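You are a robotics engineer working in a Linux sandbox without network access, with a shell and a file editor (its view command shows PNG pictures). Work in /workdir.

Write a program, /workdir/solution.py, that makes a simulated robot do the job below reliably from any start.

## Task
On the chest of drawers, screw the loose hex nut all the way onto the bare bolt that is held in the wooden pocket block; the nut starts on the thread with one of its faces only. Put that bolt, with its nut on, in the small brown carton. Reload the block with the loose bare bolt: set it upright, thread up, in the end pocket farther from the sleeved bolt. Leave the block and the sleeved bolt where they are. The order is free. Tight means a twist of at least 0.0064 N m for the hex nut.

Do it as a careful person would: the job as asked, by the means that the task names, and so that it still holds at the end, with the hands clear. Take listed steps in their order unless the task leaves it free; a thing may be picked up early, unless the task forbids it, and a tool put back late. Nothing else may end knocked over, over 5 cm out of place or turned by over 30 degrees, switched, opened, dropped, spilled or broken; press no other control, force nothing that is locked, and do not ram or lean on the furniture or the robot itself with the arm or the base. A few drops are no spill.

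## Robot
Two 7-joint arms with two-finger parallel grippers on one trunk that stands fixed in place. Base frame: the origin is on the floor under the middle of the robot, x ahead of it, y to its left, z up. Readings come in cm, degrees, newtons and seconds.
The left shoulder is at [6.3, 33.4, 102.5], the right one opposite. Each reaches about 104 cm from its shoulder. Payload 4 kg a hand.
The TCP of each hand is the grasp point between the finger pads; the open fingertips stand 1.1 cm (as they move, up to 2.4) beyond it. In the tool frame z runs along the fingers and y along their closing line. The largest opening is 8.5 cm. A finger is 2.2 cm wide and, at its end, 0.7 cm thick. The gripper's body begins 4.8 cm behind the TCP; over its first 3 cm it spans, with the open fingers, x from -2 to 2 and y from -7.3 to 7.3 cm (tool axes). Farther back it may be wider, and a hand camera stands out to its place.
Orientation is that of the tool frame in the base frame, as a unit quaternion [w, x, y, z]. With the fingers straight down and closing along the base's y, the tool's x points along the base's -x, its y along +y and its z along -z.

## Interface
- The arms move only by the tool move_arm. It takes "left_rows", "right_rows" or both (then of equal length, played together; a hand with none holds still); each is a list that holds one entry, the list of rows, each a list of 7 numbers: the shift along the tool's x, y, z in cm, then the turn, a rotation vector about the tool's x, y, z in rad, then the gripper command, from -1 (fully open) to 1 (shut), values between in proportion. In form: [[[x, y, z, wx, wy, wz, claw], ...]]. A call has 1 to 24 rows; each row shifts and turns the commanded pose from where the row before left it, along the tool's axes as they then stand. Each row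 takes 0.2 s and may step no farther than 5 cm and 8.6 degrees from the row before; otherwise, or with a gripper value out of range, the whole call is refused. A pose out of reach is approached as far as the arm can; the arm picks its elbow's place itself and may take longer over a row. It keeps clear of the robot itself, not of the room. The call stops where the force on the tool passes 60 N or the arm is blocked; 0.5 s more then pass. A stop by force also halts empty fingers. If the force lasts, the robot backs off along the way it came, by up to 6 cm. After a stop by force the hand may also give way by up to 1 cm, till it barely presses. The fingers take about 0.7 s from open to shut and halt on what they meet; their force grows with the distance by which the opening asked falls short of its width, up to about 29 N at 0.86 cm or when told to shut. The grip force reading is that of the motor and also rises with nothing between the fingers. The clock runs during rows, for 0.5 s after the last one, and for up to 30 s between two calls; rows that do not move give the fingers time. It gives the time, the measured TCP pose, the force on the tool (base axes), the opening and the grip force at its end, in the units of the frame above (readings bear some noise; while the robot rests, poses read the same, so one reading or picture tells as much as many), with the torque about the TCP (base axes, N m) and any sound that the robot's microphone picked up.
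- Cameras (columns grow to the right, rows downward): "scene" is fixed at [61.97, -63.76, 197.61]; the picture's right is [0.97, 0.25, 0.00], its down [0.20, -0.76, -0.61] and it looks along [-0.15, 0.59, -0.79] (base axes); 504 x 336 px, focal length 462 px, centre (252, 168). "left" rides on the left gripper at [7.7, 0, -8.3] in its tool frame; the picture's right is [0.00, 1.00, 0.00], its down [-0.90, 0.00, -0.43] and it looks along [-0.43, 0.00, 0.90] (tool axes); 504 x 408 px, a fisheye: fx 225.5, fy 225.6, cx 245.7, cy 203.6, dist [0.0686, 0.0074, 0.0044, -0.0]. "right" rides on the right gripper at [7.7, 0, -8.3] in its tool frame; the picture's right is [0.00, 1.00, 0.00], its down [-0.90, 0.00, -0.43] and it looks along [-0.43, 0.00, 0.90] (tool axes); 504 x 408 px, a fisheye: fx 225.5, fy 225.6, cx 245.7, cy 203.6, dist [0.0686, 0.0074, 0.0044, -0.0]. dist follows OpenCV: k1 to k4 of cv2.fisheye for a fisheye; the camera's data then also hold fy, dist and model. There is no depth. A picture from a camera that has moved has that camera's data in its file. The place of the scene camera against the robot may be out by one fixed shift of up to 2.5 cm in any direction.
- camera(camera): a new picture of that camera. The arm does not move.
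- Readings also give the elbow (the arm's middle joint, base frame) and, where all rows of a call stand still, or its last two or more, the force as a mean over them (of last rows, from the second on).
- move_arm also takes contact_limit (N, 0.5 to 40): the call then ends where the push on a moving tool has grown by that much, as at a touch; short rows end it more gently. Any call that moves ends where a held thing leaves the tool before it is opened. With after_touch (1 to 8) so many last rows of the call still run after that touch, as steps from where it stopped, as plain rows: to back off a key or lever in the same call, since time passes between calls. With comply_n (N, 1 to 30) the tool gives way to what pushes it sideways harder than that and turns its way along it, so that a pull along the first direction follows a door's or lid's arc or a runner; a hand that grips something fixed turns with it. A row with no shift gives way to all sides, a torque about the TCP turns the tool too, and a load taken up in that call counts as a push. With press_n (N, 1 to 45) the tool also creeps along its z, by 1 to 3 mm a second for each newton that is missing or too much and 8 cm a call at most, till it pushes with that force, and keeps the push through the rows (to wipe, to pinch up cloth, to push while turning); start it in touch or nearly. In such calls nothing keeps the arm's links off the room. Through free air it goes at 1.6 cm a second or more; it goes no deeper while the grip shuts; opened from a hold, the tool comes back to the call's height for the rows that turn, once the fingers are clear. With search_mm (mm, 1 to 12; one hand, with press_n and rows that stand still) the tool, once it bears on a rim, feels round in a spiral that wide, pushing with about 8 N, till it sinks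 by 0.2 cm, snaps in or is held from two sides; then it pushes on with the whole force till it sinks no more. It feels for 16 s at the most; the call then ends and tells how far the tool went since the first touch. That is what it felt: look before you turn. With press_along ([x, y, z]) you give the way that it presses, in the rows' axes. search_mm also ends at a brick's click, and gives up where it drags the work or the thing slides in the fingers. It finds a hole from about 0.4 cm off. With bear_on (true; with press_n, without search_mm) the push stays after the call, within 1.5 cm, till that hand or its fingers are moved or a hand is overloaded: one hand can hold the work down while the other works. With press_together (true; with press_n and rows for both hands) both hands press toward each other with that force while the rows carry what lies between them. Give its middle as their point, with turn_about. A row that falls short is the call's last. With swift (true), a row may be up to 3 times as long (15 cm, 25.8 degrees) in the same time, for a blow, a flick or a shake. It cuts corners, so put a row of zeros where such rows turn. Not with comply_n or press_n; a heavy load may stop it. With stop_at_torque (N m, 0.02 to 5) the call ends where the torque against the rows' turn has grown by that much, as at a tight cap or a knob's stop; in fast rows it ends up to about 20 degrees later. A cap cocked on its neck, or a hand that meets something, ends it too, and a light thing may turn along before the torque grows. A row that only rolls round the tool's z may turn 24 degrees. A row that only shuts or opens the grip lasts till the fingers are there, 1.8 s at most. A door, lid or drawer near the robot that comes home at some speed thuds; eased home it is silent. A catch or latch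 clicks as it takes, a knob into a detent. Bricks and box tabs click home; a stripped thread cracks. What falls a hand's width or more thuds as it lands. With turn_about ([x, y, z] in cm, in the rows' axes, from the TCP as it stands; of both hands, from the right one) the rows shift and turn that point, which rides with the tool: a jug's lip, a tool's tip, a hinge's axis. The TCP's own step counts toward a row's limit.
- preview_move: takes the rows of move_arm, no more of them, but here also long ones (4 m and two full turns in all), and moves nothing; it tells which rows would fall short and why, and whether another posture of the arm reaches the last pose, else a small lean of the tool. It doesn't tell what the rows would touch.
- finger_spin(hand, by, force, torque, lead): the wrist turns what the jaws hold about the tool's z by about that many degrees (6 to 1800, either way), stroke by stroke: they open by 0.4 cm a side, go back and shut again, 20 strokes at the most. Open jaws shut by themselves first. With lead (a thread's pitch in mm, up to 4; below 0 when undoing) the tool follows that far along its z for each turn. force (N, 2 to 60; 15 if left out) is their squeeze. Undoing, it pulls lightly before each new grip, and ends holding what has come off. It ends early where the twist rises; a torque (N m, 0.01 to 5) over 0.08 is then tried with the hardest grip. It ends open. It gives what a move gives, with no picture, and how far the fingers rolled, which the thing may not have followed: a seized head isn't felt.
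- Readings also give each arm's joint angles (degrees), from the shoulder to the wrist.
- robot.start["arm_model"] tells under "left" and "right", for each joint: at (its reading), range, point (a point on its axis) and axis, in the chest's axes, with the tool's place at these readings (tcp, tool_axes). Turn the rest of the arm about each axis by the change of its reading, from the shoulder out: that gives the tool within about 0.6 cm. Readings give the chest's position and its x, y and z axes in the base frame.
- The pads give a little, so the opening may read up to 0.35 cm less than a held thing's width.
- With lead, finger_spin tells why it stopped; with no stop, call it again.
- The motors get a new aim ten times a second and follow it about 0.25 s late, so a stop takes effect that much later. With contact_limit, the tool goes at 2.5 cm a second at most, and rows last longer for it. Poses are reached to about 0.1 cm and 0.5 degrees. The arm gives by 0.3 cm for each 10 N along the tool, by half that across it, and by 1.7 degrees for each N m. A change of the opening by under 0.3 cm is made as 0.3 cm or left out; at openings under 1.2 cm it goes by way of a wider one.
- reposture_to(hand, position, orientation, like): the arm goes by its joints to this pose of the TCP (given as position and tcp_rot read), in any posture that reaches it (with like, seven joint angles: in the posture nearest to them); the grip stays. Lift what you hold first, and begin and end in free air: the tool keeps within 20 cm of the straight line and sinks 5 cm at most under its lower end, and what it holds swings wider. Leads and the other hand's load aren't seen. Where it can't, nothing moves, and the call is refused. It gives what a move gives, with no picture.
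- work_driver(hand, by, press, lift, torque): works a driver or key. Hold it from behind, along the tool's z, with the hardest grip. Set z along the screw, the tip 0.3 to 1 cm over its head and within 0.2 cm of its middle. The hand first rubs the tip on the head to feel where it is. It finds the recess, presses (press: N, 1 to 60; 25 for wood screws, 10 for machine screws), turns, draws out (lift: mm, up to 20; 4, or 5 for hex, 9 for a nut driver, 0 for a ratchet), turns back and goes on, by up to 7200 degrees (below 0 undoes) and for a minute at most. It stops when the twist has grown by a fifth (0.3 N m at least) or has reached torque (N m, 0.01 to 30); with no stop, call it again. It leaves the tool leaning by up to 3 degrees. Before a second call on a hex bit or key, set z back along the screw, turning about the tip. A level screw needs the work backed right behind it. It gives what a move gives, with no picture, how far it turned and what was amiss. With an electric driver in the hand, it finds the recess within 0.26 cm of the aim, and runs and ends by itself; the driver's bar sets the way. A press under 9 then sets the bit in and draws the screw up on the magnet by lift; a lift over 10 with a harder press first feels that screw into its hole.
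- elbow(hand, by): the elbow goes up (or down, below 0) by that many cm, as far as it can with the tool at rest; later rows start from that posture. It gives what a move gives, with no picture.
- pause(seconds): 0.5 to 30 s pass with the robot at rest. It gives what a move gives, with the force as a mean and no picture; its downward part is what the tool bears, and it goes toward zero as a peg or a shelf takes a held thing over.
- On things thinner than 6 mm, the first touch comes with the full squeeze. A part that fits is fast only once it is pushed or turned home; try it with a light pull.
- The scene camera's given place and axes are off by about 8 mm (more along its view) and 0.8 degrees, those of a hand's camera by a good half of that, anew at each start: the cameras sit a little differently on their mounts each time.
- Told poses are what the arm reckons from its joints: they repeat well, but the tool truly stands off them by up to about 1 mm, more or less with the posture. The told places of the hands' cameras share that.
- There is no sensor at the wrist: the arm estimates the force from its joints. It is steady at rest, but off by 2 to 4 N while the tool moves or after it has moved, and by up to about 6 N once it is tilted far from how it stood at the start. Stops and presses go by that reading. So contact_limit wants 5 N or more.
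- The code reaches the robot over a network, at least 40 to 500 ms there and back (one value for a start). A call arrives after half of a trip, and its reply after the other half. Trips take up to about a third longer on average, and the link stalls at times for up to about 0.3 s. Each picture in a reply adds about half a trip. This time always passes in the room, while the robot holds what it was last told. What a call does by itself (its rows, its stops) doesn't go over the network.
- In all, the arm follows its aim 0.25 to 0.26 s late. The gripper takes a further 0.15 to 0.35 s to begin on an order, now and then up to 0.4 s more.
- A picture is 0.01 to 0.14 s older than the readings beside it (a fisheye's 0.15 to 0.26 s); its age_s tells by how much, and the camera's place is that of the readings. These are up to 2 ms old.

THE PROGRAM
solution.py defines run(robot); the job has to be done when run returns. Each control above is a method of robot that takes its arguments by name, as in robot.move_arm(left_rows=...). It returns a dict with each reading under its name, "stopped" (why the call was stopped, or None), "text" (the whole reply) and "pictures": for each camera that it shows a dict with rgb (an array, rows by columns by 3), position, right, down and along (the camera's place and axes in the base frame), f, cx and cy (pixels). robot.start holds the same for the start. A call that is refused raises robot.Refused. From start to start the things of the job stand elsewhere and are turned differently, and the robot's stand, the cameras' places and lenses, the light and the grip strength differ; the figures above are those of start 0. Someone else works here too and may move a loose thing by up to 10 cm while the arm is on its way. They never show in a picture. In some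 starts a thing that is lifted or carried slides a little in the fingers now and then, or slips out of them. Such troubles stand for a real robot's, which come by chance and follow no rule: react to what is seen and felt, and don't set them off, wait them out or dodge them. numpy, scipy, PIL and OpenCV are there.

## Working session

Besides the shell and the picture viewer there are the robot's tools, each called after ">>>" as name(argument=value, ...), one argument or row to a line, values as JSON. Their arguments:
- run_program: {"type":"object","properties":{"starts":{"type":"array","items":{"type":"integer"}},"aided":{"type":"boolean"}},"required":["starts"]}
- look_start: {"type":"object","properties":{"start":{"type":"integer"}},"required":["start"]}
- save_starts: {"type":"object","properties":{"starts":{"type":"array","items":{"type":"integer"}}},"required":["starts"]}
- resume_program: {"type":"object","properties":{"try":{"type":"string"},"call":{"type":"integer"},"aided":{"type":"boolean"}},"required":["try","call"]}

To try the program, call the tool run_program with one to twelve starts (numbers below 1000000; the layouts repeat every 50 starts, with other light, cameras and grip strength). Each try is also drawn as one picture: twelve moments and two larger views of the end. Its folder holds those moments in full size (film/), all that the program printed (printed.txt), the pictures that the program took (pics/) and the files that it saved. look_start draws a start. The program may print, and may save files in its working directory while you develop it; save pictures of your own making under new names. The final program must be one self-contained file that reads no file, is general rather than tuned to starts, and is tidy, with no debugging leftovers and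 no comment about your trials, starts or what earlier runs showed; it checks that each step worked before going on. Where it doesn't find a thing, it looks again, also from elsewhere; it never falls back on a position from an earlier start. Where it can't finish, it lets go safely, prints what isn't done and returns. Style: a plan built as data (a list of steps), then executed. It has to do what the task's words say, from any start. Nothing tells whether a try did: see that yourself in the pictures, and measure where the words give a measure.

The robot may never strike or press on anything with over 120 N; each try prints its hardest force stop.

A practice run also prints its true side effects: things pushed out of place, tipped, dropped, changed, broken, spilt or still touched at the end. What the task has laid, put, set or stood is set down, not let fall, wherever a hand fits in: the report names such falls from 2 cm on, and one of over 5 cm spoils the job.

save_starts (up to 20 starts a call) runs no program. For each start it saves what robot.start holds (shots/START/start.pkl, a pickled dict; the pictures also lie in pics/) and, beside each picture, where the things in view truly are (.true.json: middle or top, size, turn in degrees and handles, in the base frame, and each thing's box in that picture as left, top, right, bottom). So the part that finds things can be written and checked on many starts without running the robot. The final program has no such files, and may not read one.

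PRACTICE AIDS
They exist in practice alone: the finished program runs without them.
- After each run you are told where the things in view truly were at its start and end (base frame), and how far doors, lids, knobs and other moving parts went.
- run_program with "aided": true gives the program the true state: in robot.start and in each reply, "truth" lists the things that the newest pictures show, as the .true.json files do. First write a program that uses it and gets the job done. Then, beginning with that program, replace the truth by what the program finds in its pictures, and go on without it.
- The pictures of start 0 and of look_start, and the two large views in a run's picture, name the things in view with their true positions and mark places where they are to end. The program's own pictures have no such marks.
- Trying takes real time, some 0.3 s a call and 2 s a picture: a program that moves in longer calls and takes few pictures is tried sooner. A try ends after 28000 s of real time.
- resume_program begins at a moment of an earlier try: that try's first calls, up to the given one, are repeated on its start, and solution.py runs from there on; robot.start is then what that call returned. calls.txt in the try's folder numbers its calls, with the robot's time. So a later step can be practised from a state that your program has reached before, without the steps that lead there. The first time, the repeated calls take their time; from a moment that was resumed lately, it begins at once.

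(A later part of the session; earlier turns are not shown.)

>>> run_program(
  starts=[364,414,379,381,382,432,435],
  aided=true,
)

```text
start 364: the program ran to its end; ended at 394 s after 193 calls; force stops 0; side effects: none; picture: runs/026_start364/film.png
truly, at the start (base frame, cm): cone bolt middle [68.2, -7.4, 99.4], turned 135.0 degrees; small carton middle [68.1, 20.2, 97.5], turned -8.0 degrees; cone bolt middle [62.5, -16.5, 95.5], turned -45.0 degrees; first pocket of the block top [68.2, -7.4, 96.2], turned 135.0 degrees; flat washer middle [57.6, 3.2, 102.1], turned -165.0 degrees; expansion sleeve middle [57.6, 3.2, 99.5], turned -165.0 degrees; pocket block middle [59.4, 1.4, 96.2], turned 135.0 degrees; hex nut middle [70.0, 5.0, 95.3], turned 45.0 degrees
truly, at the end (base frame, cm): cone bolt middle [68.3, -7.4, 99.4], turned 126.0 degrees; small carton middle [68.1, 20.2, 97.5], turned -8.0 degrees; cone bolt middle [62.5, -16.5, 95.5], turned -45.0 degrees; first pocket of the block top [68.2, -7.4, 96.2], turned 135.0 degrees; flat washer middle [57.6, 3.2, 102.0], turned -165.0 degrees; expansion sleeve middle [57.6, 3.2, 99.5], turned -165.0 degrees; pocket block middle [59.4, 1.4, 96.2], turned 135.0 degrees
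truly, parts that move: top chest drawer slides from 0 (shut) to 343 (open) mm: 0 at the start, 0 to 0 on the way, 0 at the end; desk fan speed dial turns from 0 (shut) to 120 (open) degrees: 0 at the start, 0 to 0 on the way, 0 at the end; desk fan vanes turns from 0 (shut) to 180 (open) degrees: 0 at the start, 0 to 0 on the way, 0 at the end; second chest drawer slides from 0 (shut) to 343 (open) mm: 0 at the start, 0 to 0 on the way, 0 at the end
MODE flip
Could not start the nut on the bare bolt: the nut is not in the right hand.
Could not start the nut on the bare bolt: the nut does not catch with that face, and has been turned over.
The job is done.

start 414: the program ran to its end; ended at 381 s after 179 calls; force stops 0; side effects: none; picture: runs/026_start414/film.png
truly, at the start (base frame, cm): cone bolt middle [68.2, -7.4, 99.4], turned 135.0 degrees; small carton middle [68.1, 20.2, 97.5], turned -8.0 degrees; cone bolt middle [62.5, -16.5, 95.5], turned -45.0 degrees; first pocket of the block top [68.2, -7.4, 96.2], turned 135.0 degrees; flat washer middle [57.6, 3.2, 102.1], turned -165.0 degrees; expansion sleeve middle [57.6, 3.2, 99.5], turned -165.0 degrees; pocket block middle [59.4, 1.4, 96.2], turned 135.0 degrees; hex nut middle [70.0, 5.0, 95.3], turned 45.0 degrees
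truly, at the end (base frame, cm): cone bolt middle [68.3, -7.4, 99.4], turned 119.0 degrees; small carton middle [68.1, 20.2, 97.5], turned -8.0 degrees; cone bolt middle [62.5, -16.5, 95.5], turned -45.0 degrees; first pocket of the block top [68.2, -7.5, 96.2], turned 135.0 degrees; flat washer middle [57.6, 3.2, 102.0], turned -165.0 degrees; expansion sleeve middle [57.6, 3.2, 99.5], turned -165.0 degrees; pocket block middle [59.4, 1.4, 96.2], turned 135.0 degrees
truly, parts that move: top chest drawer slides from 0 (shut) to 343 (open) mm: 0 at the start, 0 to 0 on the way, 0 at the end; desk fan speed dial turns from 0 (shut) to 120 (open) degrees: 0 at the start, 0 to 0 on the way, 0 at the end; desk fan vanes turns from 0 (shut) to 180 (open) degrees: 0 at the start, 0 to 0 on the way, 0 at the end; second chest drawer slides from 0 (shut) to 343 (open) mm: 0 at the start, 0 to 0 on the way, 0 at the end
MODE flip
Could not start the nut on the bare bolt: the nut is not in the right hand.
Could not start the nut on the bare bolt: the nut does not catch with that face, and has been turned over.
The job is done.

start 379: the program ran to its end; ended at 406 s after 163 calls; force stops 0; side effects: none; picture: runs/026_start379/film.png
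truly, at the start (base frame, cm): cone bolt middle [68.2, -7.4, 99.4], turned 135.0 degrees; small carton middle [61.8, 27.2, 97.5], turned 47.0 degrees; cone bolt middle [62.5, -16.5, 95.5], turned -45.0 degrees; first pocket of the block top [68.2, -7.4, 96.2], turned 135.0 degrees; flat washer middle [57.6, 3.2, 102.1], turned -165.0 degrees; expansion sleeve middle [57.6, 3.2, 99.5], turned -165.0 degrees; pocket block middle [59.4, 1.4, 96.2], turned 135.0 degrees; hex nut middle [70.0, 5.0, 95.3], turned 45.0 degrees
truly, at the end (base frame, cm): cone bolt middle [62.0, 27.4, 96.0], turned -42.0 degrees; small carton middle [61.8, 27.2, 97.5], turned 47.0 degrees; cone bolt middle [68.2, -7.4, 99.4], turned 116.0 degrees; first pocket of the block top [68.2, -7.4, 96.2], turned 135.0 degrees; hex nut middle [59.7, 24.9, 96.1], turned -44.0 degrees; flat washer middle [57.6, 3.2, 102.0], turned -165.0 degrees; expansion sleeve middle [57.6, 3.2, 99.5], turned -165.0 degrees; sleeved and washered bolt middle [57.6, 3.2, 99.4], turned -165.0 degrees; pocket block middle [59.4, 1.4, 96.2], turned 135.0 degrees
truly, parts that move: top chest drawer slides from 0 (shut) to 343 (open) mm: 0 at the start, 0 to 0 on the way, 0 at the end; desk fan speed dial turns from 0 (shut) to 120 (open) degrees: 0 at the start, 0 to 0 on the way, 0 at the end; desk fan vanes turns from 0 (shut) to 180 (open) degrees: 0 at the start, 0 to 0 on the way, 0 at the end; second chest drawer slides from 0 (shut) to 343 (open) mm: 0 at the start, 0 to 0 on the way, 0 at the end
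MODE loosedrop -12 -8.5 12
Could not stand the loose bolt in the end pocket: the loose bolt is not in the right hand.
Could not pick up the loose bolt: the right hand has no room there.
The job is done.

start 381: the program ran to its end; ended at 314 s after 158 calls; force stops 0; side effects: none; picture: runs/026_start381/film.png
truly, at the start (base frame, cm): cone bolt middle [68.2, -7.4, 99.4], turned 135.0 degrees; small carton middle [57.8, 21.6, 97.5], turned -93.0 degrees; cone bolt middle [62.5, -16.5, 95.5], turned -45.0 degrees; first pocket of the block top [68.2, -7.4, 96.2], turned 135.0 degrees; flat washer middle [57.6, 3.2, 102.1], turned -165.0 degrees; expansion sleeve middle [57.6, 3.2, 99.5], turned -165.0 degrees; pocket block middle [59.4, 1.4, 96.2], turned 135.0 degrees; hex nut middle [70.0, 5.0, 95.3], turned 45.0 degrees
truly, at the end (base frame, cm): cone bolt middle [58.1, 21.9, 96.0], turned -90.0 degrees; small carton middle [57.8, 21.6, 97.5], turned -93.0 degrees; cone bolt middle [68.2, -7.3, 99.4], turned 94.0 degrees; first pocket of the block top [68.2, -7.4, 96.2], turned 135.0 degrees; hex nut middle [54.7, 22.0, 96.1], turned -92.0 degrees; flat washer middle [57.6, 3.2, 102.0], turned -165.0 degrees; expansion sleeve middle [57.6, 3.2, 99.5], turned -165.0 degrees; sleeved and washered bolt middle [57.6, 3.2, 99.4], turned -165.0 degrees; pocket block middle [59.4, 1.5, 96.2], turned 135.0 degrees
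truly, parts that move: top chest drawer slides from 0 (shut) to 343 (open) mm: 0 at the start, 0 to 0 on the way, 0 at the end; desk fan speed dial turns from 0 (shut) to 120 (open) degrees: 0 at the start, 0 to 0 on the way, 0 at the end; desk fan vanes turns from 0 (shut) to 180 (open) degrees: 0 at the start, 0 to 0 on the way, 0 at the end; second chest drawer slides from 0 (shut) to 343 (open) mm: 0 at the start, 0 to 0 on the way, 0 at the end
MODE looselay -8 -8.5 60
Could not pick up the loose bolt: the right hand has no room there.
The job is done.

start 382: the program ran to its end; ended at 280 s after 141 calls; force stops 0; side effects: none; picture: runs/026_start382/film.png
truly, at the start (base frame, cm): cone bolt middle [68.2, -14.5, 99.4], turned 135.0 degrees; small carton middle [66.2, 18.1, 97.5], turned -151.0 degrees; cone bolt middle [62.5, -23.6, 95.5], turned -45.0 degrees; first pocket of the block top [68.2, -14.5, 96.2], turned 135.0 degrees; flat washer middle [57.6, -3.9, 102.1], turned -165.0 degrees; expansion sleeve middle [57.6, -3.9, 99.5], turned -165.0 degrees; pocket block middle [59.4, -5.7, 96.2], turned 135.0 degrees; hex nut middle [70.0, -2.1, 95.3], turned 45.0 degrees
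truly, at the end (base frame, cm): cone bolt middle [66.5, 18.1, 96.0], turned -57.0 degrees; small carton middle [66.2, 18.1, 97.5], turned -151.0 degrees; cone bolt middle [68.2, -14.6, 99.4], turned 89.0 degrees; first pocket of the block top [68.2, -14.5, 96.2], turned 135.0 degrees; hex nut middle [63.6, 16.5, 96.1], turned -61.0 degrees; flat washer middle [57.6, -3.9, 102.0], turned -165.0 degrees; expansion sleeve middle [57.6, -3.9, 99.5], turned -165.0 degrees; sleeved and washered bolt middle [57.6, -3.9, 99.4], turned -165.0 degrees; pocket block middle [59.4, -5.7, 96.2], turned 135.0 degrees
truly, parts that move: top chest drawer slides from 0 (shut) to 343 (open) mm: 0 at the start, 0 to 0 on the way, 0 at the end; desk fan speed dial turns from 0 (shut) to 120 (open) degrees: 0 at the start, 0 to 0 on the way, 0 at the end; desk fan vanes turns from 0 (shut) to 180 (open) degrees: 0 at the start, 0 to 0 on the way, 0 at the end; second chest drawer slides from 0 (shut) to 343 (open) mm: 0 at the start, 0 to 0 on the way, 0 at the end
MODE looselay -21 -9 -70
The job is done.

start 432: the program ran to its end; ended at 1019 s after 484 calls; force stops 0; side effects: none; picture: runs/026_start432/film.png
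truly, at the start (base frame, cm): cone bolt middle [68.2, -14.5, 99.4], turned 135.0 degrees; small carton middle [66.2, 18.1, 97.5], turned -151.0 degrees; cone bolt middle [62.5, -23.6, 95.5], turned -45.0 degrees; first pocket of the block top [68.2, -14.5, 96.2], turned 135.0 degrees; flat washer middle [57.6, -3.9, 102.1], turned -165.0 degrees; expansion sleeve middle [57.6, -3.9, 99.5], turned -165.0 degrees; pocket block middle [59.4, -5.7, 96.2], turned 135.0 degrees; hex nut middle [70.0, -2.1, 95.3], turned 45.0 degrees
truly, at the end (base frame, cm): cone bolt middle [66.3, 18.0, 96.0], turned -58.0 degrees; small carton middle [66.2, 18.1, 97.5], turned -151.0 degrees; cone bolt middle [67.6, -26.1, 95.5], turned -97.0 degrees; first pocket of the block top [68.2, -14.5, 96.2], turned 135.0 degrees; hex nut middle [63.4, 16.4, 96.1], turned -62.0 degrees; flat washer middle [57.6, -3.9, 102.0], turned -165.0 degrees; expansion sleeve middle [57.6, -3.9, 99.5], turned -165.0 degrees; sleeved and washered bolt middle [57.6, -3.9, 99.4], turned -165.0 degrees; pocket block middle [59.4, -5.7, 96.2], turned 135.0 degrees
truly, parts that move: top chest drawer slides from 0 (shut) to 343 (open) mm: 0 at the start, 0 to 0 on the way, 0 at the end; desk fan speed dial turns from 0 (shut) to 120 (open) degrees: 0 at the start, 0 to 0 on the way, 0 at the end; desk fan vanes turns from 0 (shut) to 180 (open) degrees: 0 at the start, 0 to 0 on the way, 0 at the end; second chest drawer slides from 0 (shut) to 343 (open) mm: 0 at the start, 0 to 0 on the way, 0 at the end
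MODE looselay -21 -9 -70
Could not stand the loose bolt in the end pocket: the bolt's foot does not go into the pocket.
Could not stand the loose bolt in the end pocket: the bolt's foot does not go into the pocket.
Could not stand the loose bolt in the end pocket: the bolt's foot does not go into the pocket.
Could not stand the loose bolt in the end pocket: the bolt's foot does not go into the pocket.
Could not stand the loose bolt in the end pocket: the bolt's foot does not go into the pocket.
Not done: stand the loose bolt in the end pocket; check that it stands upright

start 435: the program ran to its end; ended at 387 s after 173 calls; force stops 0; side effects: none; picture: runs/026_start435/film.png
truly, at the start (base frame, cm): cone bolt middle [61.2, -7.4, 99.4], turned 135.0 degrees; small carton middle [53.7, 23.3, 97.5], turned -82.0 degrees; cone bolt middle [55.4, -16.5, 95.5], turned -45.0 degrees; first pocket of the block top [61.2, -7.4, 96.2], turned 135.0 degrees; expansion sleeve middle [50.6, 3.2, 99.5], turned -165.0 degrees; pocket block middle [52.3, 1.4, 96.2], turned 135.0 degrees; hex nut middle [62.9, 5.0, 95.3], turned 45.0 degrees
truly, at the end (base frame, cm): cone bolt middle [53.5, 23.6, 96.0], turned -82.0 degrees; small carton middle [53.7, 23.3, 97.5], turned -82.0 degrees; cone bolt middle [61.4, -7.3, 99.4], turned 91.0 degrees; first pocket of the block top [61.5, -7.4, 96.2], turned 136.0 degrees; hex nut middle [50.2, 23.2, 96.1], turned -83.0 degrees; flat washer middle [50.8, 3.1, 102.0], turned -164.0 degrees; expansion sleeve middle [50.8, 3.1, 99.5], turned -164.0 degrees; sleeved and washered bolt middle [50.8, 3.1, 99.4], turned -164.0 degrees; pocket block middle [52.6, 1.4, 96.2], turned 136.0 degrees
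truly, parts that move: desk fan vanes turns from 0 (shut) to 180 (open) degrees: 0 at the start, 0 to 0 on the way, 0 at the end; desk fan speed dial turns from 0 (shut) to 120 (open) degrees: 0 at the start, 0 to 0 on the way, 0 at the end; top chest drawer slides from 0 (shut) to 343 (open) mm: 0 at the start, 0 to 0 on the way, 0 at the end; second chest drawer slides from 0 (shut) to 343 (open) mm: 0 at the start, 0 to 0 on the way, 0 at the end
MODE looselay -8 -9 -120
Could not pick up the loose bolt: the right hand has no room there.
The job is done.
```

```bash
cd /workdir && ls && wc -l src/* && cat runs/026_start432/log.txt | tail -80
```

```text
__pycache__
aid1.py
aid2.py
aid3.py
build.py
cam.py
dev.py
inj.py
keep
lib.py
lib2.py
mk.py
nutc.pkl
offs.pkl
pics
recs.py
runs
sh.py
shots
show1.py
solution.py
src
start0
summ.py
summ2.py
t1.py
t10.py
t11.py
t12.py
t13.py
t14.py
t15.py
t16.py
t17.py
t18.py
t19.py
t2.py
t20.py
t21.py
t22.py
t23.py
t24.py
t25.py
t26.py
t27.py
t3.py
t4.py
t5.py
t6.py
t7.py
t8.py
t9.py
t_ik.py
tail.py
tail_i.py
tail_r.py
tile.py
trueoff.pkl
v
      0 src/__pycache__
    278 src/bench.py
    166 src/block.py
      4 src/head.py
    326 src/job.py
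    203 src/motion.py
     49 src/nut.py
     97 src/things.py
    168 src/view.py
   1291 totalwc: src/__pycache__: Is a directory
```

```bash
cd /workdir && cat src/job* 
```

```text
from src.bench import *

NUT = Kind("nut", find_nuts, NUT_FLATS, 60, 30)
LOOSE_BOLT = Kind("loose bolt", partial(find_lying_bolts, end=BARE_END), 2 * SHANK_RADIUS, 360, 50)
NUTTED_BOLT = Kind("bolt with its nut", partial(find_lying_bolts, end=NUTTED_END), 2 * SHANK_RADIUS, 180, 25)

# Where the things sit in the tool frame when they are held.
NUT_HOLD = np.array([-0.72, 0.0, 2.3])
NUT_REGRIP = np.array([0.0, 0.0, 1.4])
SHANK_HOLD = np.array([0.0, 0.0, 1.6])
FOOT_HOLD = np.array([1.57, 0.0, 4.8])

STROKE = 120.0
SURVEYS = [Pose(np.array([40.0, -20.0, 118.0]), 25, 40), Pose(np.array([44.0, -12.0, 118.0]), 35, 35),
           Pose(np.array([44.0, -26.0, 120.0]), 45, 40), Pose(np.array([40.0, -12.0, 122.0]), 0, 45)]


class Job(Bench):
    """The steps of the job. The right hand screws and reloads, the left one serves the carton."""

    def __init__(self, robot):
        super().__init__(robot)
        self.bare = self.thread_top = self.nut_grip = self.carton_rolls = self.end_pocket = None

    def survey(self):
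        self.park(self.left)
        for lookout in SURVEYS:
            self.right.reposture(lookout, READY_JOINTS)
            found = read_block(self.right.look())
            if found:
                self.block, self.bare, sleeved = found
                self.standing = {self.bare, sleeved}
                return
        raise Trouble("the block with its two bolts is nowhere to be seen")

    def measure_block(self):
        self.calibrate(self.right)
        for lookout in (LOOKOUTS[0], (-5, 1), (5, 1), (0, -3)):
            view = self.look_at(self.right, self.spot(*lookout))
            block = find_block(view)
            if block is not None and apart(block, self.block) < 2.5:
                self.block = np.r_[block[:3], self.block[3] + wrap(block[3] - self.block[3], 180)]
                self.carton = next(iter(self.cartons(view)), None)
                return
        raise Trouble("the block does not show from above")

    def pick_nut(self):
        self.block[2] += self.pick(self.right, NUT)

    def aim_nut(self, behind):
        """Sees the held nut and the bolt's end in one picture. Gives the pose that has the nut on that end."""
        hand, top = self.right, self.pocket(self.bare) + BOLT_RISE * UP
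        view = hand.look()
        nut, hole = fit_disc(view, hand.at(NUT_HOLD), NUT_HOLE / 2, 0.8, LIGHT_INSIDE)
        end, pink = fit_disc(view, top - 0.4 * UP, SHANK_RADIUS, 1.0, PINK_INSIDE)
        if pink < 0.55:
            raise Trouble("the bolt's thread does not show")
        self.thread_top = np.r_[end[:2], top[2]]
        return behind.but(point=self.thread_top + NUT_HEIGHT / 2 * UP, hold=hand.to_tool(nut) if hole > 0.6 else NUT_HOLD)

    def stroke(self, start, force):
        """Turns the gripped nut clockwise about the bolt while pressing it down."""
        poses = [start] * 2 + start.way_to(start.but(heading=start.heading - STROKE), 3.0, 7.5)
        self.right.play(poses, press_n=force, press_along=(start.axes.T @ -UP).tolist())

    def nut_has_caught(self):
        """Lifts and leans the nut a little: a bolt that it has caught follows and stays hidden under it."""
        hand, upright = self.right, self.right.pose
        down = (BOLT_LENGTH + NUT_HEIGHT / 2) * -UP
        lifted = upright.but(point=upright.point + down + 0.5 * UP, hold=upright.hold + upright.axes.T @ down)
        hand.go(lifted, within=0.08)
        hand.go(lifted.but(tilt=upright.tilt + 9), within=0.15)
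        view, nut = hand.look(), hand.at(upright.hold)
        _, pink = fit_disc(view, nut + toward(upright.heading) - 0.8 * UP, SHANK_RADIUS, 0.7, PINK_INSIDE)
        caught = pink < 0.55 and view.colour(nut + ring(0.15))[:, LIGHT].mean() < 0.45
        hand.go(lifted, within=0.08)
        hand.go(upright if caught else upright.shifted(1.5 * UP), within=0.08)
        return caught

    def turn_nut_over(self):
        """Lays the nut on the block, takes it from the side and lets it down past its tipping point."""
        hand, place, heading = self.right, self.spot(-POCKET_PITCH, -2.0), self.across + 20
        self.set_down(hand, self.approach(place, heading, NUT.tilt)[-1])
        self.pinch(hand, self.approach(place + 0.6 * toward(heading), heading, 68)[-1])
        hand.expect(NUT)
        self.set_down(hand, Pose(place + 0.3 * UP, heading, 57, 180, PAD_CORNER * [-1, 1, 1]))

    def start_nut(self):
        hand, top = self.right, self.pocket(self.bare) + BOLT_RISE * UP
        heading = hand.facing(top) + 50
        behind = Pose(top + 0.8 * UP - 2.5 * toward(heading), heading, NUT.tilt, hold=NUT_HOLD)
        self.travel(hand, behind.shifted(UP))
        for nudge in [0 * UP, *ring(0.12, 3)]:
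            hand.go(behind.shifted(UP), behind, within=0.1)
            hand.expect(NUT)
            on_top = self.aim_nut(behind).shifted(nudge)
            hand.go(on_top.shifted(0.7 * UP), within=0.04)
            if not hand.feel(on_top.shifted(-0.6 * UP)):
                hand.go(on_top.shifted(UP))
                continue
            on_top = on_top.but(point=np.r_[on_top.point[:2], hand.at(on_top.hold)[2]])
            self.stroke(on_top, 8)
            hand.expect(NUT)
            if self.nut_has_caught():
                self.nut_grip = on_top.shifted(-nudge).but(hold=NUT_REGRIP)
                hand.let_go()
                return
        self.turn_nut_over()
        raise Lost("the nut does not catch with that face, and has been turned over")

    def turn_nut(self, descent, force):
        hand, grip = self.right, self.nut_grip.shifted(-descent * UP)
        hand.go(grip.but(heading=hand.pose.heading), grip, within=0.1)
        hand.grip(0)
        hand.expect(NUT)
        self.stroke(grip, force)
        hand.let_go()

    def nut_descent(self):
        """How far the nut has gone down the thread, felt with the shut fingertips."""
        hand = self.right
        touch = self.nut_grip.shifted(NUT_HEIGHT / 2 * UP).but(hold=np.r_[PAD_CORNER[:2], fingertip(0)])
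        hand.go(self.nut_grip, touch.shifted(UP))
        hand.grip(0)
        hand.go(touch.shifted(0.2 * UP), within=0.06)
        touched = hand.feel(touch.shifted(-1.2 * UP), step=0.07)
        descent = touch.point[2] - hand.at(touch.hold)[2]
        hand.go(touch.shifted(UP))
        hand.let_go()
        if not touched:
            raise Trouble("the fingertips did not meet the nut")
        return descent

    def screw_nut(self):
        """Turns the nut until it sinks no further; from then on it turns the bolt along, against the pocket."""
        a_stroke = THREAD_PITCH * STROKE / 360
        for descent in np.arange(0, 0.45, a_stroke):
            self.turn_nut(descent, 8)
        descent = self.nut_descent()
        for _ in range(4):
            for _ in range(3):
                self.turn_nut(descent, 14)
            before, descent = descent, self.nut_descent()
            if descent - before < 1.6 * a_stroke and descent > 2 * THREAD_PITCH:
                return
        raise Trouble("the nut does not come to its seat")

    def find_carton(self):
        self.calibrate(self.left)
        self.carton = self.seek(self.left, "carton", self.cartons, self.carton)

    def bolt_in_carton(self):
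        view = self.look_at(self.left, self.lookout_for(self.carton))
        return metal_in_carton(view, fit_carton(view, self.carton)[0]) > 0.6

    def draw_bolt(self):
        """Grips the shank under the nut and lifts it out of the pocket. Tells whether the bolt came along."""
        hand, shank = self.left, self.thread_top - 2.8 * UP
        self.put_back(hand)
        grasps = [Pose(shank, hand.facing(shank) + turn, 57, hold=SHANK_HOLD) for turn in (20, 25, 30, 35, 0, -25)]
        before, grasp = self.choose(hand, [[grasp.shifted(-4 * grasp.axes[:, 2]), grasp] for grasp in grasps])
        self.travel(hand, before, within=0.15)
        hand.go(grasp, step=1.0, within=0.1)
        hand.take()
        hand.go(grasp.shifted(2 * UP), step=0.5)
        hand.go(self.raised(grasp))
        return hand.holds(NUTTED_BOLT)

    def take_bolt(self):
        """Takes the bolt from its pocket, or else from wherever it has slipped to."""
        self.standing.discard(self.bare)
        if self.draw_bolt():
            self.carton_rolls = [180, -180]
        elif not self.bolt_in_carton():
            self.pick(self.left, NUTTED_BOLT)
            self.carton_rolls = [0]

    def lower_into_carton(self):
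        hand, straight = self.left, heading_of(self.carton)
        heading = straight + wrap(self.carton[3] - straight, 90)
        place = np.r_[self.carton[:2], self.table + 2.2] - 0.3 * toward(heading)
        lows = [Pose(place, heading, NUTTED_BOLT.tilt, roll, SHANK_HOLD)
                for roll in sorted(self.carton_rolls, key=lambda roll: abs(roll - hand.pose.roll))]
        high, low = self.choose(hand, [[low.shifted(11 * UP), low] for low in lows], 1.8)
        self.travel(hand, high if high.roll else high.shifted(-7 * toward(heading)))
        hand.expect(NUTTED_BOLT)
        if not any(apart(seen, self.carton) < 1.2 and abs(wrap(seen[3] - self.carton[3], 180)) < 8
                   for seen in self.cartons(hand.look())):
            self.carton = self.seek(hand, "carton", self.cartons)
            raise Trouble("the carton is no longer where it was")
        hand.go(high, low.shifted(5 * UP), within=0.15)
        hand.feel(low, step=0.2)
        if hand.pose.point[2] > low.point[2] + 0.6:
            raise Trouble("the hand does not get into the carton")
        hand.let_go(1.8)
        hand.go(low.shifted(5 * UP), step=0.7)

    def lay_bolt(self):
        if self.left.holds(NUTTED_BOLT):
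            self.lower_into_carton()
        if not self.bolt_in_carton():
            raise Lost("the bolt does not show in the carton")

    def measure_pocket(self):
        hand, pocket = self.right, self.pocket(0)
        self.travel(hand, self.approach(pocket, self.across, LOOK_TILT)[0], within=0.15)
        self.end_pocket, plain = fit_pocket(hand.look(), pocket, self.block[3])
        if plain < 0.35:
            raise Trouble("the end pocket does not show empty")

    def pick_loose_bolt(self):
        self.pick(self.right, LOOSE_BOLT)

    def aim_foot(self):
        """Sees the held bolt stand on the block beside the pocket. Gives the pose that has it upright over it."""
        hand, forward = self.right, toward(self.across)
        view, foot = hand.look(), np.r_[hand.at(FOOT_HOLD)[:2], self.end_pocket[2]]
        slip = fit_foot(view, foot) - foot - (fit_pocket(view, self.end_pocket, self.block[3])[0] - self.end_pocket)
        if abs(slip @ forward) < 0.3:
            slip -= 0.7 * (slip @ forward) * forward  # the camera judges depth poorly from here
        swung = np.degrees(max(0, slip @ forward) / BOLT_LENGTH)
        return hand.pose.but(point=self.end_pocket, hold=hand.to_tool(foot + slip), tilt=hand.pose.tilt - swung)

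    def poke(self, over):
        """Lowers the held bolt from where it is. Tells whether its foot has gone into the pocket."""
        hand = self.right
        hand.feel(hand.pose.shifted((over.point[2] - POCKET_DEPTH - 0.3 - hand.at(over.hold)[2]) * UP))
        return over.point[2] - hand.at(over.hold)[2] > POCKET_DEPTH * 2 / 3

    def lean_in(self, over, way):
        """Dips the edge of the foot into the pocket, slides it into a corner and rights the bolt there."""
        hand, edge = self.right, over.hold + over.axes.T @ (FOOT_RADIUS * way)
        dipped = over.but(hold=edge, lean=25 * np.cross(UP, way)).shifted(0.3 * way - 0.15 * UP)
        hand.go(over.shifted(0.4 * UP))
        hand.go(dipped.shifted(0.45 * UP), within=0.05)
        if hand.feel(dipped) or hand.at(edge)[2] > over.point[2] - 0.04:
            return False
        cornered = dipped.shifted(0.65 * way)
        hand.play(dipped.way_to(cornered, 0.1, 5.0))
        hand.play(cornered.way_to(cornered.but(lean=over.lean).shifted(0.08 * way), 0.1, 3.0))
        return self.poke(over)

    def stand_bolt(self):
        hand, forward = self.right, toward(self.across)
        beside = Pose(self.end_pocket - 1.6 * toward(self.block[3]), self.across, 92 - LOOSE_BOLT.tilt, hold=FOOT_HOLD)
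        rolls = sorted([180, -180], key=lambda roll: abs(roll - hand.pose.roll))
        above, = self.choose(hand, [[beside.but(roll=roll).shifted(2 * UP)] for roll in rolls], LOOSE_BOLT.width)
        self.travel(hand, above, within=0.1)
        hand.expect(LOOSE_BOLT)
        if hand.feel(above.shifted(-3.2 * UP)):
            over = self.aim_foot()
            hand.go(hand.pose.shifted(0.4 * UP))
            hand.go(over.shifted(0.4 * UP), within=0.04)
            entries = [(over.shifted(nudge * forward), toward(self.across + turn))
                       for nudge, turn in ((0, -45), (0, 45), (0.3, -45), (-0.3, 45))]
            if self.poke(over) or any(self.lean_in(*entry) for entry in entries):
                hand.let_go()
                hand.go(hand.pose.shifted(-4 * hand.axes[:, 2]))
                return
        self.put_back(hand)
        raise Lost("the bolt's foot does not go into the pocket")

    def check_bolt(self):
        top = self.end_pocket + BOLT_RISE * UP
        for shift in (0, 4):
            view = self.look_at(self.right, top + shift * toward(self.across))
            end, pink = fit_disc(view, top - 0.4 * UP, SHANK_RADIUS, 1.0, PINK_INSIDE)
            if pink > 0.55 and apart(end, top) < 0.6:
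                return
        raise Lost("the bolt does not stand upright in the pocket")


@dataclass(frozen=True)
class Step:
    """`back` is how many steps the plan goes back when the thing in work gets lost in this one."""
    goal: str
    action: Callable
    back: int = 0


CLEAR_HANDS = Step("clear the hands", Job.clear_hands)
PLAN = [
    Step("find the block and its bolts", Job.survey),
    Step("measure the block from above", Job.measure_block),
    Step("pick up the nut", Job.pick_nut),
    Step("start the nut on the bare bolt", Job.start_nut, back=1),
    Step("screw the nut home", Job.screw_nut, back=2),
    Step("find the carton", Job.find_carton),
    Step("take the bolt with its nut", Job.take_bolt),
    Step("lay the bolt in the carton", Job.lay_bolt, back=1),
    Step("measure the empty end pocket", Job.measure_pocket),
    Step("pick up the loose bolt", Job.pick_loose_bolt),
    Step("stand the loose bolt in the end pocket", Job.stand_bolt, back=1),
    Step("check that it stands upright", Job.check_bolt, back=2),
    CLEAR_HANDS,
]
GIVE_UP = [Step("put back what is held", Job.empty_hands), CLEAR_HANDS]
SETBACKS_A_STEP = 5


def run(robot):
    job, index, setbacks = Job(robot), 0, Counter()

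    def attempt(step):
        """Carries out a step. Gives what went wrong, or None."""
        try:
            step.action(job)
        except (Trouble, robot.Refused) as trouble:
            print(f"Could not {step.goal}: {trouble}.")
            return trouble
        return None

    while index < len(PLAN) and setbacks[index] < SETBACKS_A_STEP:
        trouble = attempt(PLAN[index])
        if trouble is None:
            index += 1
        else:
            setbacks[index] += 1
            attempt(CLEAR_HANDS)
            index -= PLAN[index].back if isinstance(trouble, Lost) else 0
    if index == len(PLAN):
        print("The job is done.")
        return
    for step in GIVE_UP:
        attempt(step)
    print("Not done:", "; ".join(step.goal for step in PLAN[index:-1] or PLAN[-1:]))
```

```bash
cd /workdir && cat src/bench.py
```

```text
from src.things import *

AJAR, SAFE_HEIGHT, LOOK_TILT = 2.6, 14.0, 30.0
PAD_CORNER = np.array([-1.1, 0.0, fingertip(1.3)])
READY_JOINTS = [20, 0, 0, 90, 0, 60, 0]
REST = {"left": Pose(np.array([36.0, 28.0, 118.0]), -25, 40), "right": Pose(np.array([33.0, -32.0, 118.0]), 30, 40)}
LOOKOUTS = [(0, 4), (-13, -11), (-9, 12), (9, 12), (8, -11), (22, 22), (4, 24), (-12, 24), (22, 2)]


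@dataclass(frozen=True)
class Kind:
    """A small thing: how it is found, and how it is pinched where it lies, at headings `period` apart."""
    name: str
    find: Callable
    width: float
    period: float
    tilt: float


def hand_boxes(gap):
    """Boxes round the fingers, the gripper, its camera and the wrist: low and high corners in the tool frame."""
    half, tip = gap / 2, fingertip(gap)
    return np.array([[(-1.1, -half - 1.25, tip - 3.75), (1.1, half + 1.25, tip)],
                     [(-1.4, -half - 3.0, tip - 5.4), (1.4, half + 3.0, tip - 3.5)],
                     [(-2.0, -half - 4.5, -5.0), (2.0, half + 4.5, -3.0)],
                     [(-2.0, -7.3, -8.0), (2.0, 7.3, -5.0)],
                     [(-5.4, -3.75, -13.0), (3.75, 3.75, -8.0)],
                     [(3.75, -2.0, -11.2), (9.6, 2.0, -8.0)],
                     [(-4.5, -4.5, -30.0), (7.7, 4.5, -13.0)]])


def clearance(pose, gap, points):
    """The distance from the hand to the nearest of the points."""
    local, boxes = ((points - pose.tcp) @ pose.axes)[:, None], hand_boxes(gap)
    return np.linalg.norm(local - local.clip(boxes[:, 0], boxes[:, 1]), axis=-1).min(initial=np.inf)


class Hand(Arm):
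    """An arm with its camera and its load."""

    def __init__(self, robot, side):
        super().__init__(robot, side)
        self.shoulder = self.chest[0] + self.chest[1] @ self.model["point"][1]
        self.offset = np.zeros(3)
        self.taken_at = None

    def look(self):
        return View(self.robot.camera(camera=self.side)["pictures"][self.side], self, self.offset)

    def facing(self, place):
        return heading_of(place[:3] - self.shoulder)

    def holds(self, kind):
        return self.opening == 0 and -0.2 < self.gap - kind.width < 0.3

    def expect(self, kind):
        if not self.holds(kind):
            raise Lost(f"the {kind.name} is not in the {self.side} hand")

    def take(self):
        self.grip(0)
        self.taken_at = self.pose

    def let_go(self, opening=AJAR):
        self.grip(opening)
        self.taken_at = None


class Bench:
    """The two hands, what is known of the things on the chest, and the ways to work among them."""

    def __init__(self, robot):
        self.left, self.right = Hand(robot, "left"), Hand(robot, "right")
        self.block = self.carton = None
        self.standing = set()

    @property
    def table(self):
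        return self.block[2] - BLOCK_SIZE[2]

    @property
    def across(self):
        """The heading across the block, away from the robot."""
        straight = heading_of(self.block)
        return straight + wrap(self.block[3] + 90 - straight, 180)

    @property
    def directions(self):
        """Along the block to the robot's left, and across it."""
        return np.array([toward(self.across + 90), toward(self.across)])

    def spot(self, along, across):
        return self.block[:3] + [along, across] @ self.directions

    def pocket(self, index):
        return placed(self.block, POCKET_PLACES)[0, index]

    def off_block(self, place):
        """How far a place lies outside the block's footprint."""
        return np.linalg.norm((np.abs(self.directions @ (place[:3] - self.block[:3])) - BLOCK_SIZE[:2] / 2).clip(0))

    def ground(self, place):
        return self.table if self.off_block(place) > 0 else self.block[2]

    def obstacles(self):
        parts = [placed(self.block, grid(steps(BLOCK_SIZE[0] / 2, 0.5), steps(BLOCK_SIZE[1] / 2, 1), [0, -1.2]))[0]]
        parts += [self.pocket(index) + ring(0.8, 6, z) for index in self.standing for z in np.linspace(1, BOLT_RISE, 5)]
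        if self.carton is not None:
            parts += [placed(self.carton, rectangle(*CARTON_SIZE[:2], 16, -z)[0])[0] for z in range(5)]
        return np.vstack(parts)

    def raised(self, pose):
        return pose.shifted(max(0, self.table + SAFE_HEIGHT - pose.tcp[2]) * UP)

    def route(self, start, goal):
        """The way between two poses: up, across at a safe height, and down. The wrist rolls only over the block."""
        ends = [self.raised(start), self.raised(goal)]
        rolling = [pose.shifted((self.block[:3] - pose.tcp) * [1, 1, 0]) for pose in ends]
        return [ends[0], *(rolling if abs(goal.roll - start.roll) > 45 else []), ends[1], goal]

    def park(self, hand):
        """Lifts the hand, takes it aside as far as its joints allow, and has the arm take its resting posture."""
        rest = REST[hand.side]
        if hand.pose is not rest:
            if self.block is not None:
                hand.go(self.raised(hand.pose))
                with suppress(Cramped):
                    hand.go(*self.route(hand.pose, rest))
            hand.reposture(rest, READY_JOINTS)

    def travel(self, hand, goal, within=0.4):
        self.park(self.left if hand is self.right else self.right)
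        hand.go(*self.route(hand.pose, goal), within=within)

    def choose(self, hand, approaches, gap=AJAR):
        """Of several approaches, each a list of poses, the first with room to spare, or else the least cramped."""
        points = self.obstacles()

        def merit(poses):
            higher = points[points[:, 2] > poses[-1].point[2] + 0.1]
            free = min(clearance(pose, gap, higher) for pose in poses)
            return min(1, free / 0.8, hand.room(self.route(hand.pose, poses[0]) + poses[1:]) / 10)

        best = max(approaches, key=merit, default=None)
        if best is None or merit(best) < 0.2:
            raise Cramped(f"the {hand.side} hand has no room there")
        return best

    def lookout_for(self, place):
        """The nearest place to look from; the hand stays over the block's surroundings."""
        way = self.directions @ (place[:3] - self.block[:3])
        return self.spot(*way.clip(np.min(LOOKOUTS, axis=0), np.max(LOOKOUTS, axis=0)))

    def looking_at(self, hand, place):
        """The pose from which the camera sees a place from above, ahead of the fingers."""
        heading = hand.facing(place)
        return Pose(np.r_[place[:2], self.table + SAFE_HEIGHT] - 8 * toward(heading), heading, LOOK_TILT)

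    def look_at(self, hand, place):
        self.travel(hand, self.looking_at(hand, place))
        return hand.look()

    def calibrate(self, hand):
        """Finds where the hand's camera truly sits from its view of the fingers against the wood."""
        hand.grip(MAX_GAP)
        wide = self.look_at(hand, self.spot(*LOOKOUTS[0]))
        hand.grip(AJAR)
        hand.offset = hand.offset + camera_offset([wide, hand.look()])

    def cartons(self, view):
        return [carton for carton in find_cartons(view, self.table) if self.off_block(carton) > 4]

    def lying(self, kind, view):
        """The things of a kind that lie on the top or on the block, clear of the pockets and the carton."""
        return [thing for level in (self.table, self.block[2]) for thing in kind.find(view, level)
                if self.ground(thing) == level and apart(thing, self.lookout_for(thing)) < 13
                and all(apart(thing, self.pocket(i)) > (3.5 if i in self.standing else 1.6) for i in range(POCKETS))
                and (self.carton is None or apart(thing, self.carton) > CARTON_SIZE[1] / 2)]

    def seek(self, hand, name, detect, last_seen=None):
        """Looks from one place after another until what `detect` finds is confirmed from above."""
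        places, visited = [self.spot(*lookout) for lookout in LOOKOUTS], []
        found = detect(hand.look()) if last_seen is None else [last_seen]
        while True:
            places = [place for place in [self.lookout_for(thing) for thing in found] + places
                      if all(apart(place, other) > 2 for other in visited)
                      and hand.room(self.route(hand.pose, self.looking_at(hand, place))) > 0]
            if not places:
                raise Trouble(f"the {name} is nowhere to be seen")
            visited.append(places[0])
            found = detect(self.look_at(hand, places[0]))
            for thing in found:
                if apart(self.lookout_for(thing), places[0]) < 3:
                    return thing

    def approach(self, place, heading, tilt):
        """From a hover with a place in view down to the pads' corners on the ground on both sides of it."""
        grasp = Pose(np.r_[place[:2], self.ground(place)] - 0.3 * toward(heading), heading, tilt, hold=PAD_CORNER)
        return [grasp.shifted(3.2 * UP - 2 * toward(heading)), grasp.shifted(3.2 * UP), grasp]

    def approaches(self, hand, thing, period, tilts, swing):
        """Approaches to a lying thing within `swing` of the arm's own direction, the straightest first."""
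        straight = hand.facing(thing)
        turns = sorted(wrap(thing[3] - straight + np.arange(0, 360, period)), key=abs)
        return [self.approach(thing, straight + turn, tilt) for tilt in tilts for turn in turns if abs(turn) <= swing]

    def pinch(self, hand, grasp):
        """Feels for the ground with the open fingers, shuts them just above it and lifts. Gives the level felt."""
        hand.go(grasp.shifted(3.2 * UP), grasp.shifted(0.9 * UP), step=1.0, within=0.15)
        if not hand.feel(grasp.shifted(-0.9 * UP)):
            raise Trouble("the fingers did not touch the top")
        level = hand.at(grasp.hold)[2]
        grasp = grasp.but(point=np.r_[grasp.point[:2], level + 0.06])
        hand.go(grasp.shifted(0.3 * UP))
        hand.go(grasp, within=0.06)
        hand.take()
        hand.go(self.raised(grasp))
        return level

    def set_down(self, hand, pose):
        self.travel(hand, pose.shifted(2 * UP), within=0.15)
        hand.feel(pose.shifted(-0.3 * UP), step=0.15)
        hand.let_go()
        hand.go(hand.pose.shifted(3 * UP))

    def pick(self, hand, kind):
        """Finds a lying thing and picks it up. Gives how much higher than expected its ground was."""
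        self.put_back(hand)
        detect = partial(self.lying, kind)
        thing = self.seek(hand, kind.name, detect)
        try:
            hover, _, _ = self.choose(hand, self.approaches(hand, thing, kind.period, [kind.tilt], 65))
        except Cramped:
            self.bring_forward(kind, thing, hand)
            raise
        self.travel(hand, hover, within=0.15)
        seen = [other for other in detect(hand.look()) if apart(other, thing) < 1.0]
        if not seen:
            raise Trouble(f"the {kind.name} is no longer where it was")
        _, _, grasp = self.approach(seen[0], hover.heading + wrap(seen[0][3] - hover.heading, kind.period), kind.tilt)
        level = self.pinch(hand, grasp)
        hand.expect(kind)
        return level - grasp.point[2]

    def bring_forward(self, kind, thing, taker):
        """Has either hand move an awkwardly lying thing before the block and turn it to suit the taker."""
        period, front = min(kind.period, 180), self.spot(-6, -8.5)
        for hand in (self.right, self.left):
            with suppress(Cramped):
                _, _, grasp = self.choose(hand, self.approaches(hand, thing, period, [0, 20, 40], 180))
                break
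        else:
            return
        hand.let_go()
        self.travel(hand, grasp.shifted(3.2 * UP))
        self.pinch(hand, grasp)
        hand.expect(kind)
        suited = taker.facing(front) + 20 + grasp.heading - thing[3]
        headings = sorted(hand.facing(front) + steps(180, 15), key=lambda other: abs(wrap(other - suited, kind.period)))
        self.set_down(hand, self.choose(hand, [self.approach(front, other, grasp.tilt)[1:] for other in headings])[-1])

    def put_back(self, hand):
        """Sets down what the hand still holds where it took it, and leaves the fingers ajar."""
        if hand.taken_at is not None and hand.gap > 0.5:
            self.set_down(hand, hand.taken_at)
        else:
            hand.let_go()

    def clear_hands(self):
        """Lets go of what is not carried and takes both hands to their rests."""
        for hand in (self.left, self.right):
            if hand.opening == 0 and hand.taken_at is None:
                hand.let_go()
            self.park(hand)

    def empty_hands(self):
        self.put_back(self.left)
        self.put_back(self.right)
```

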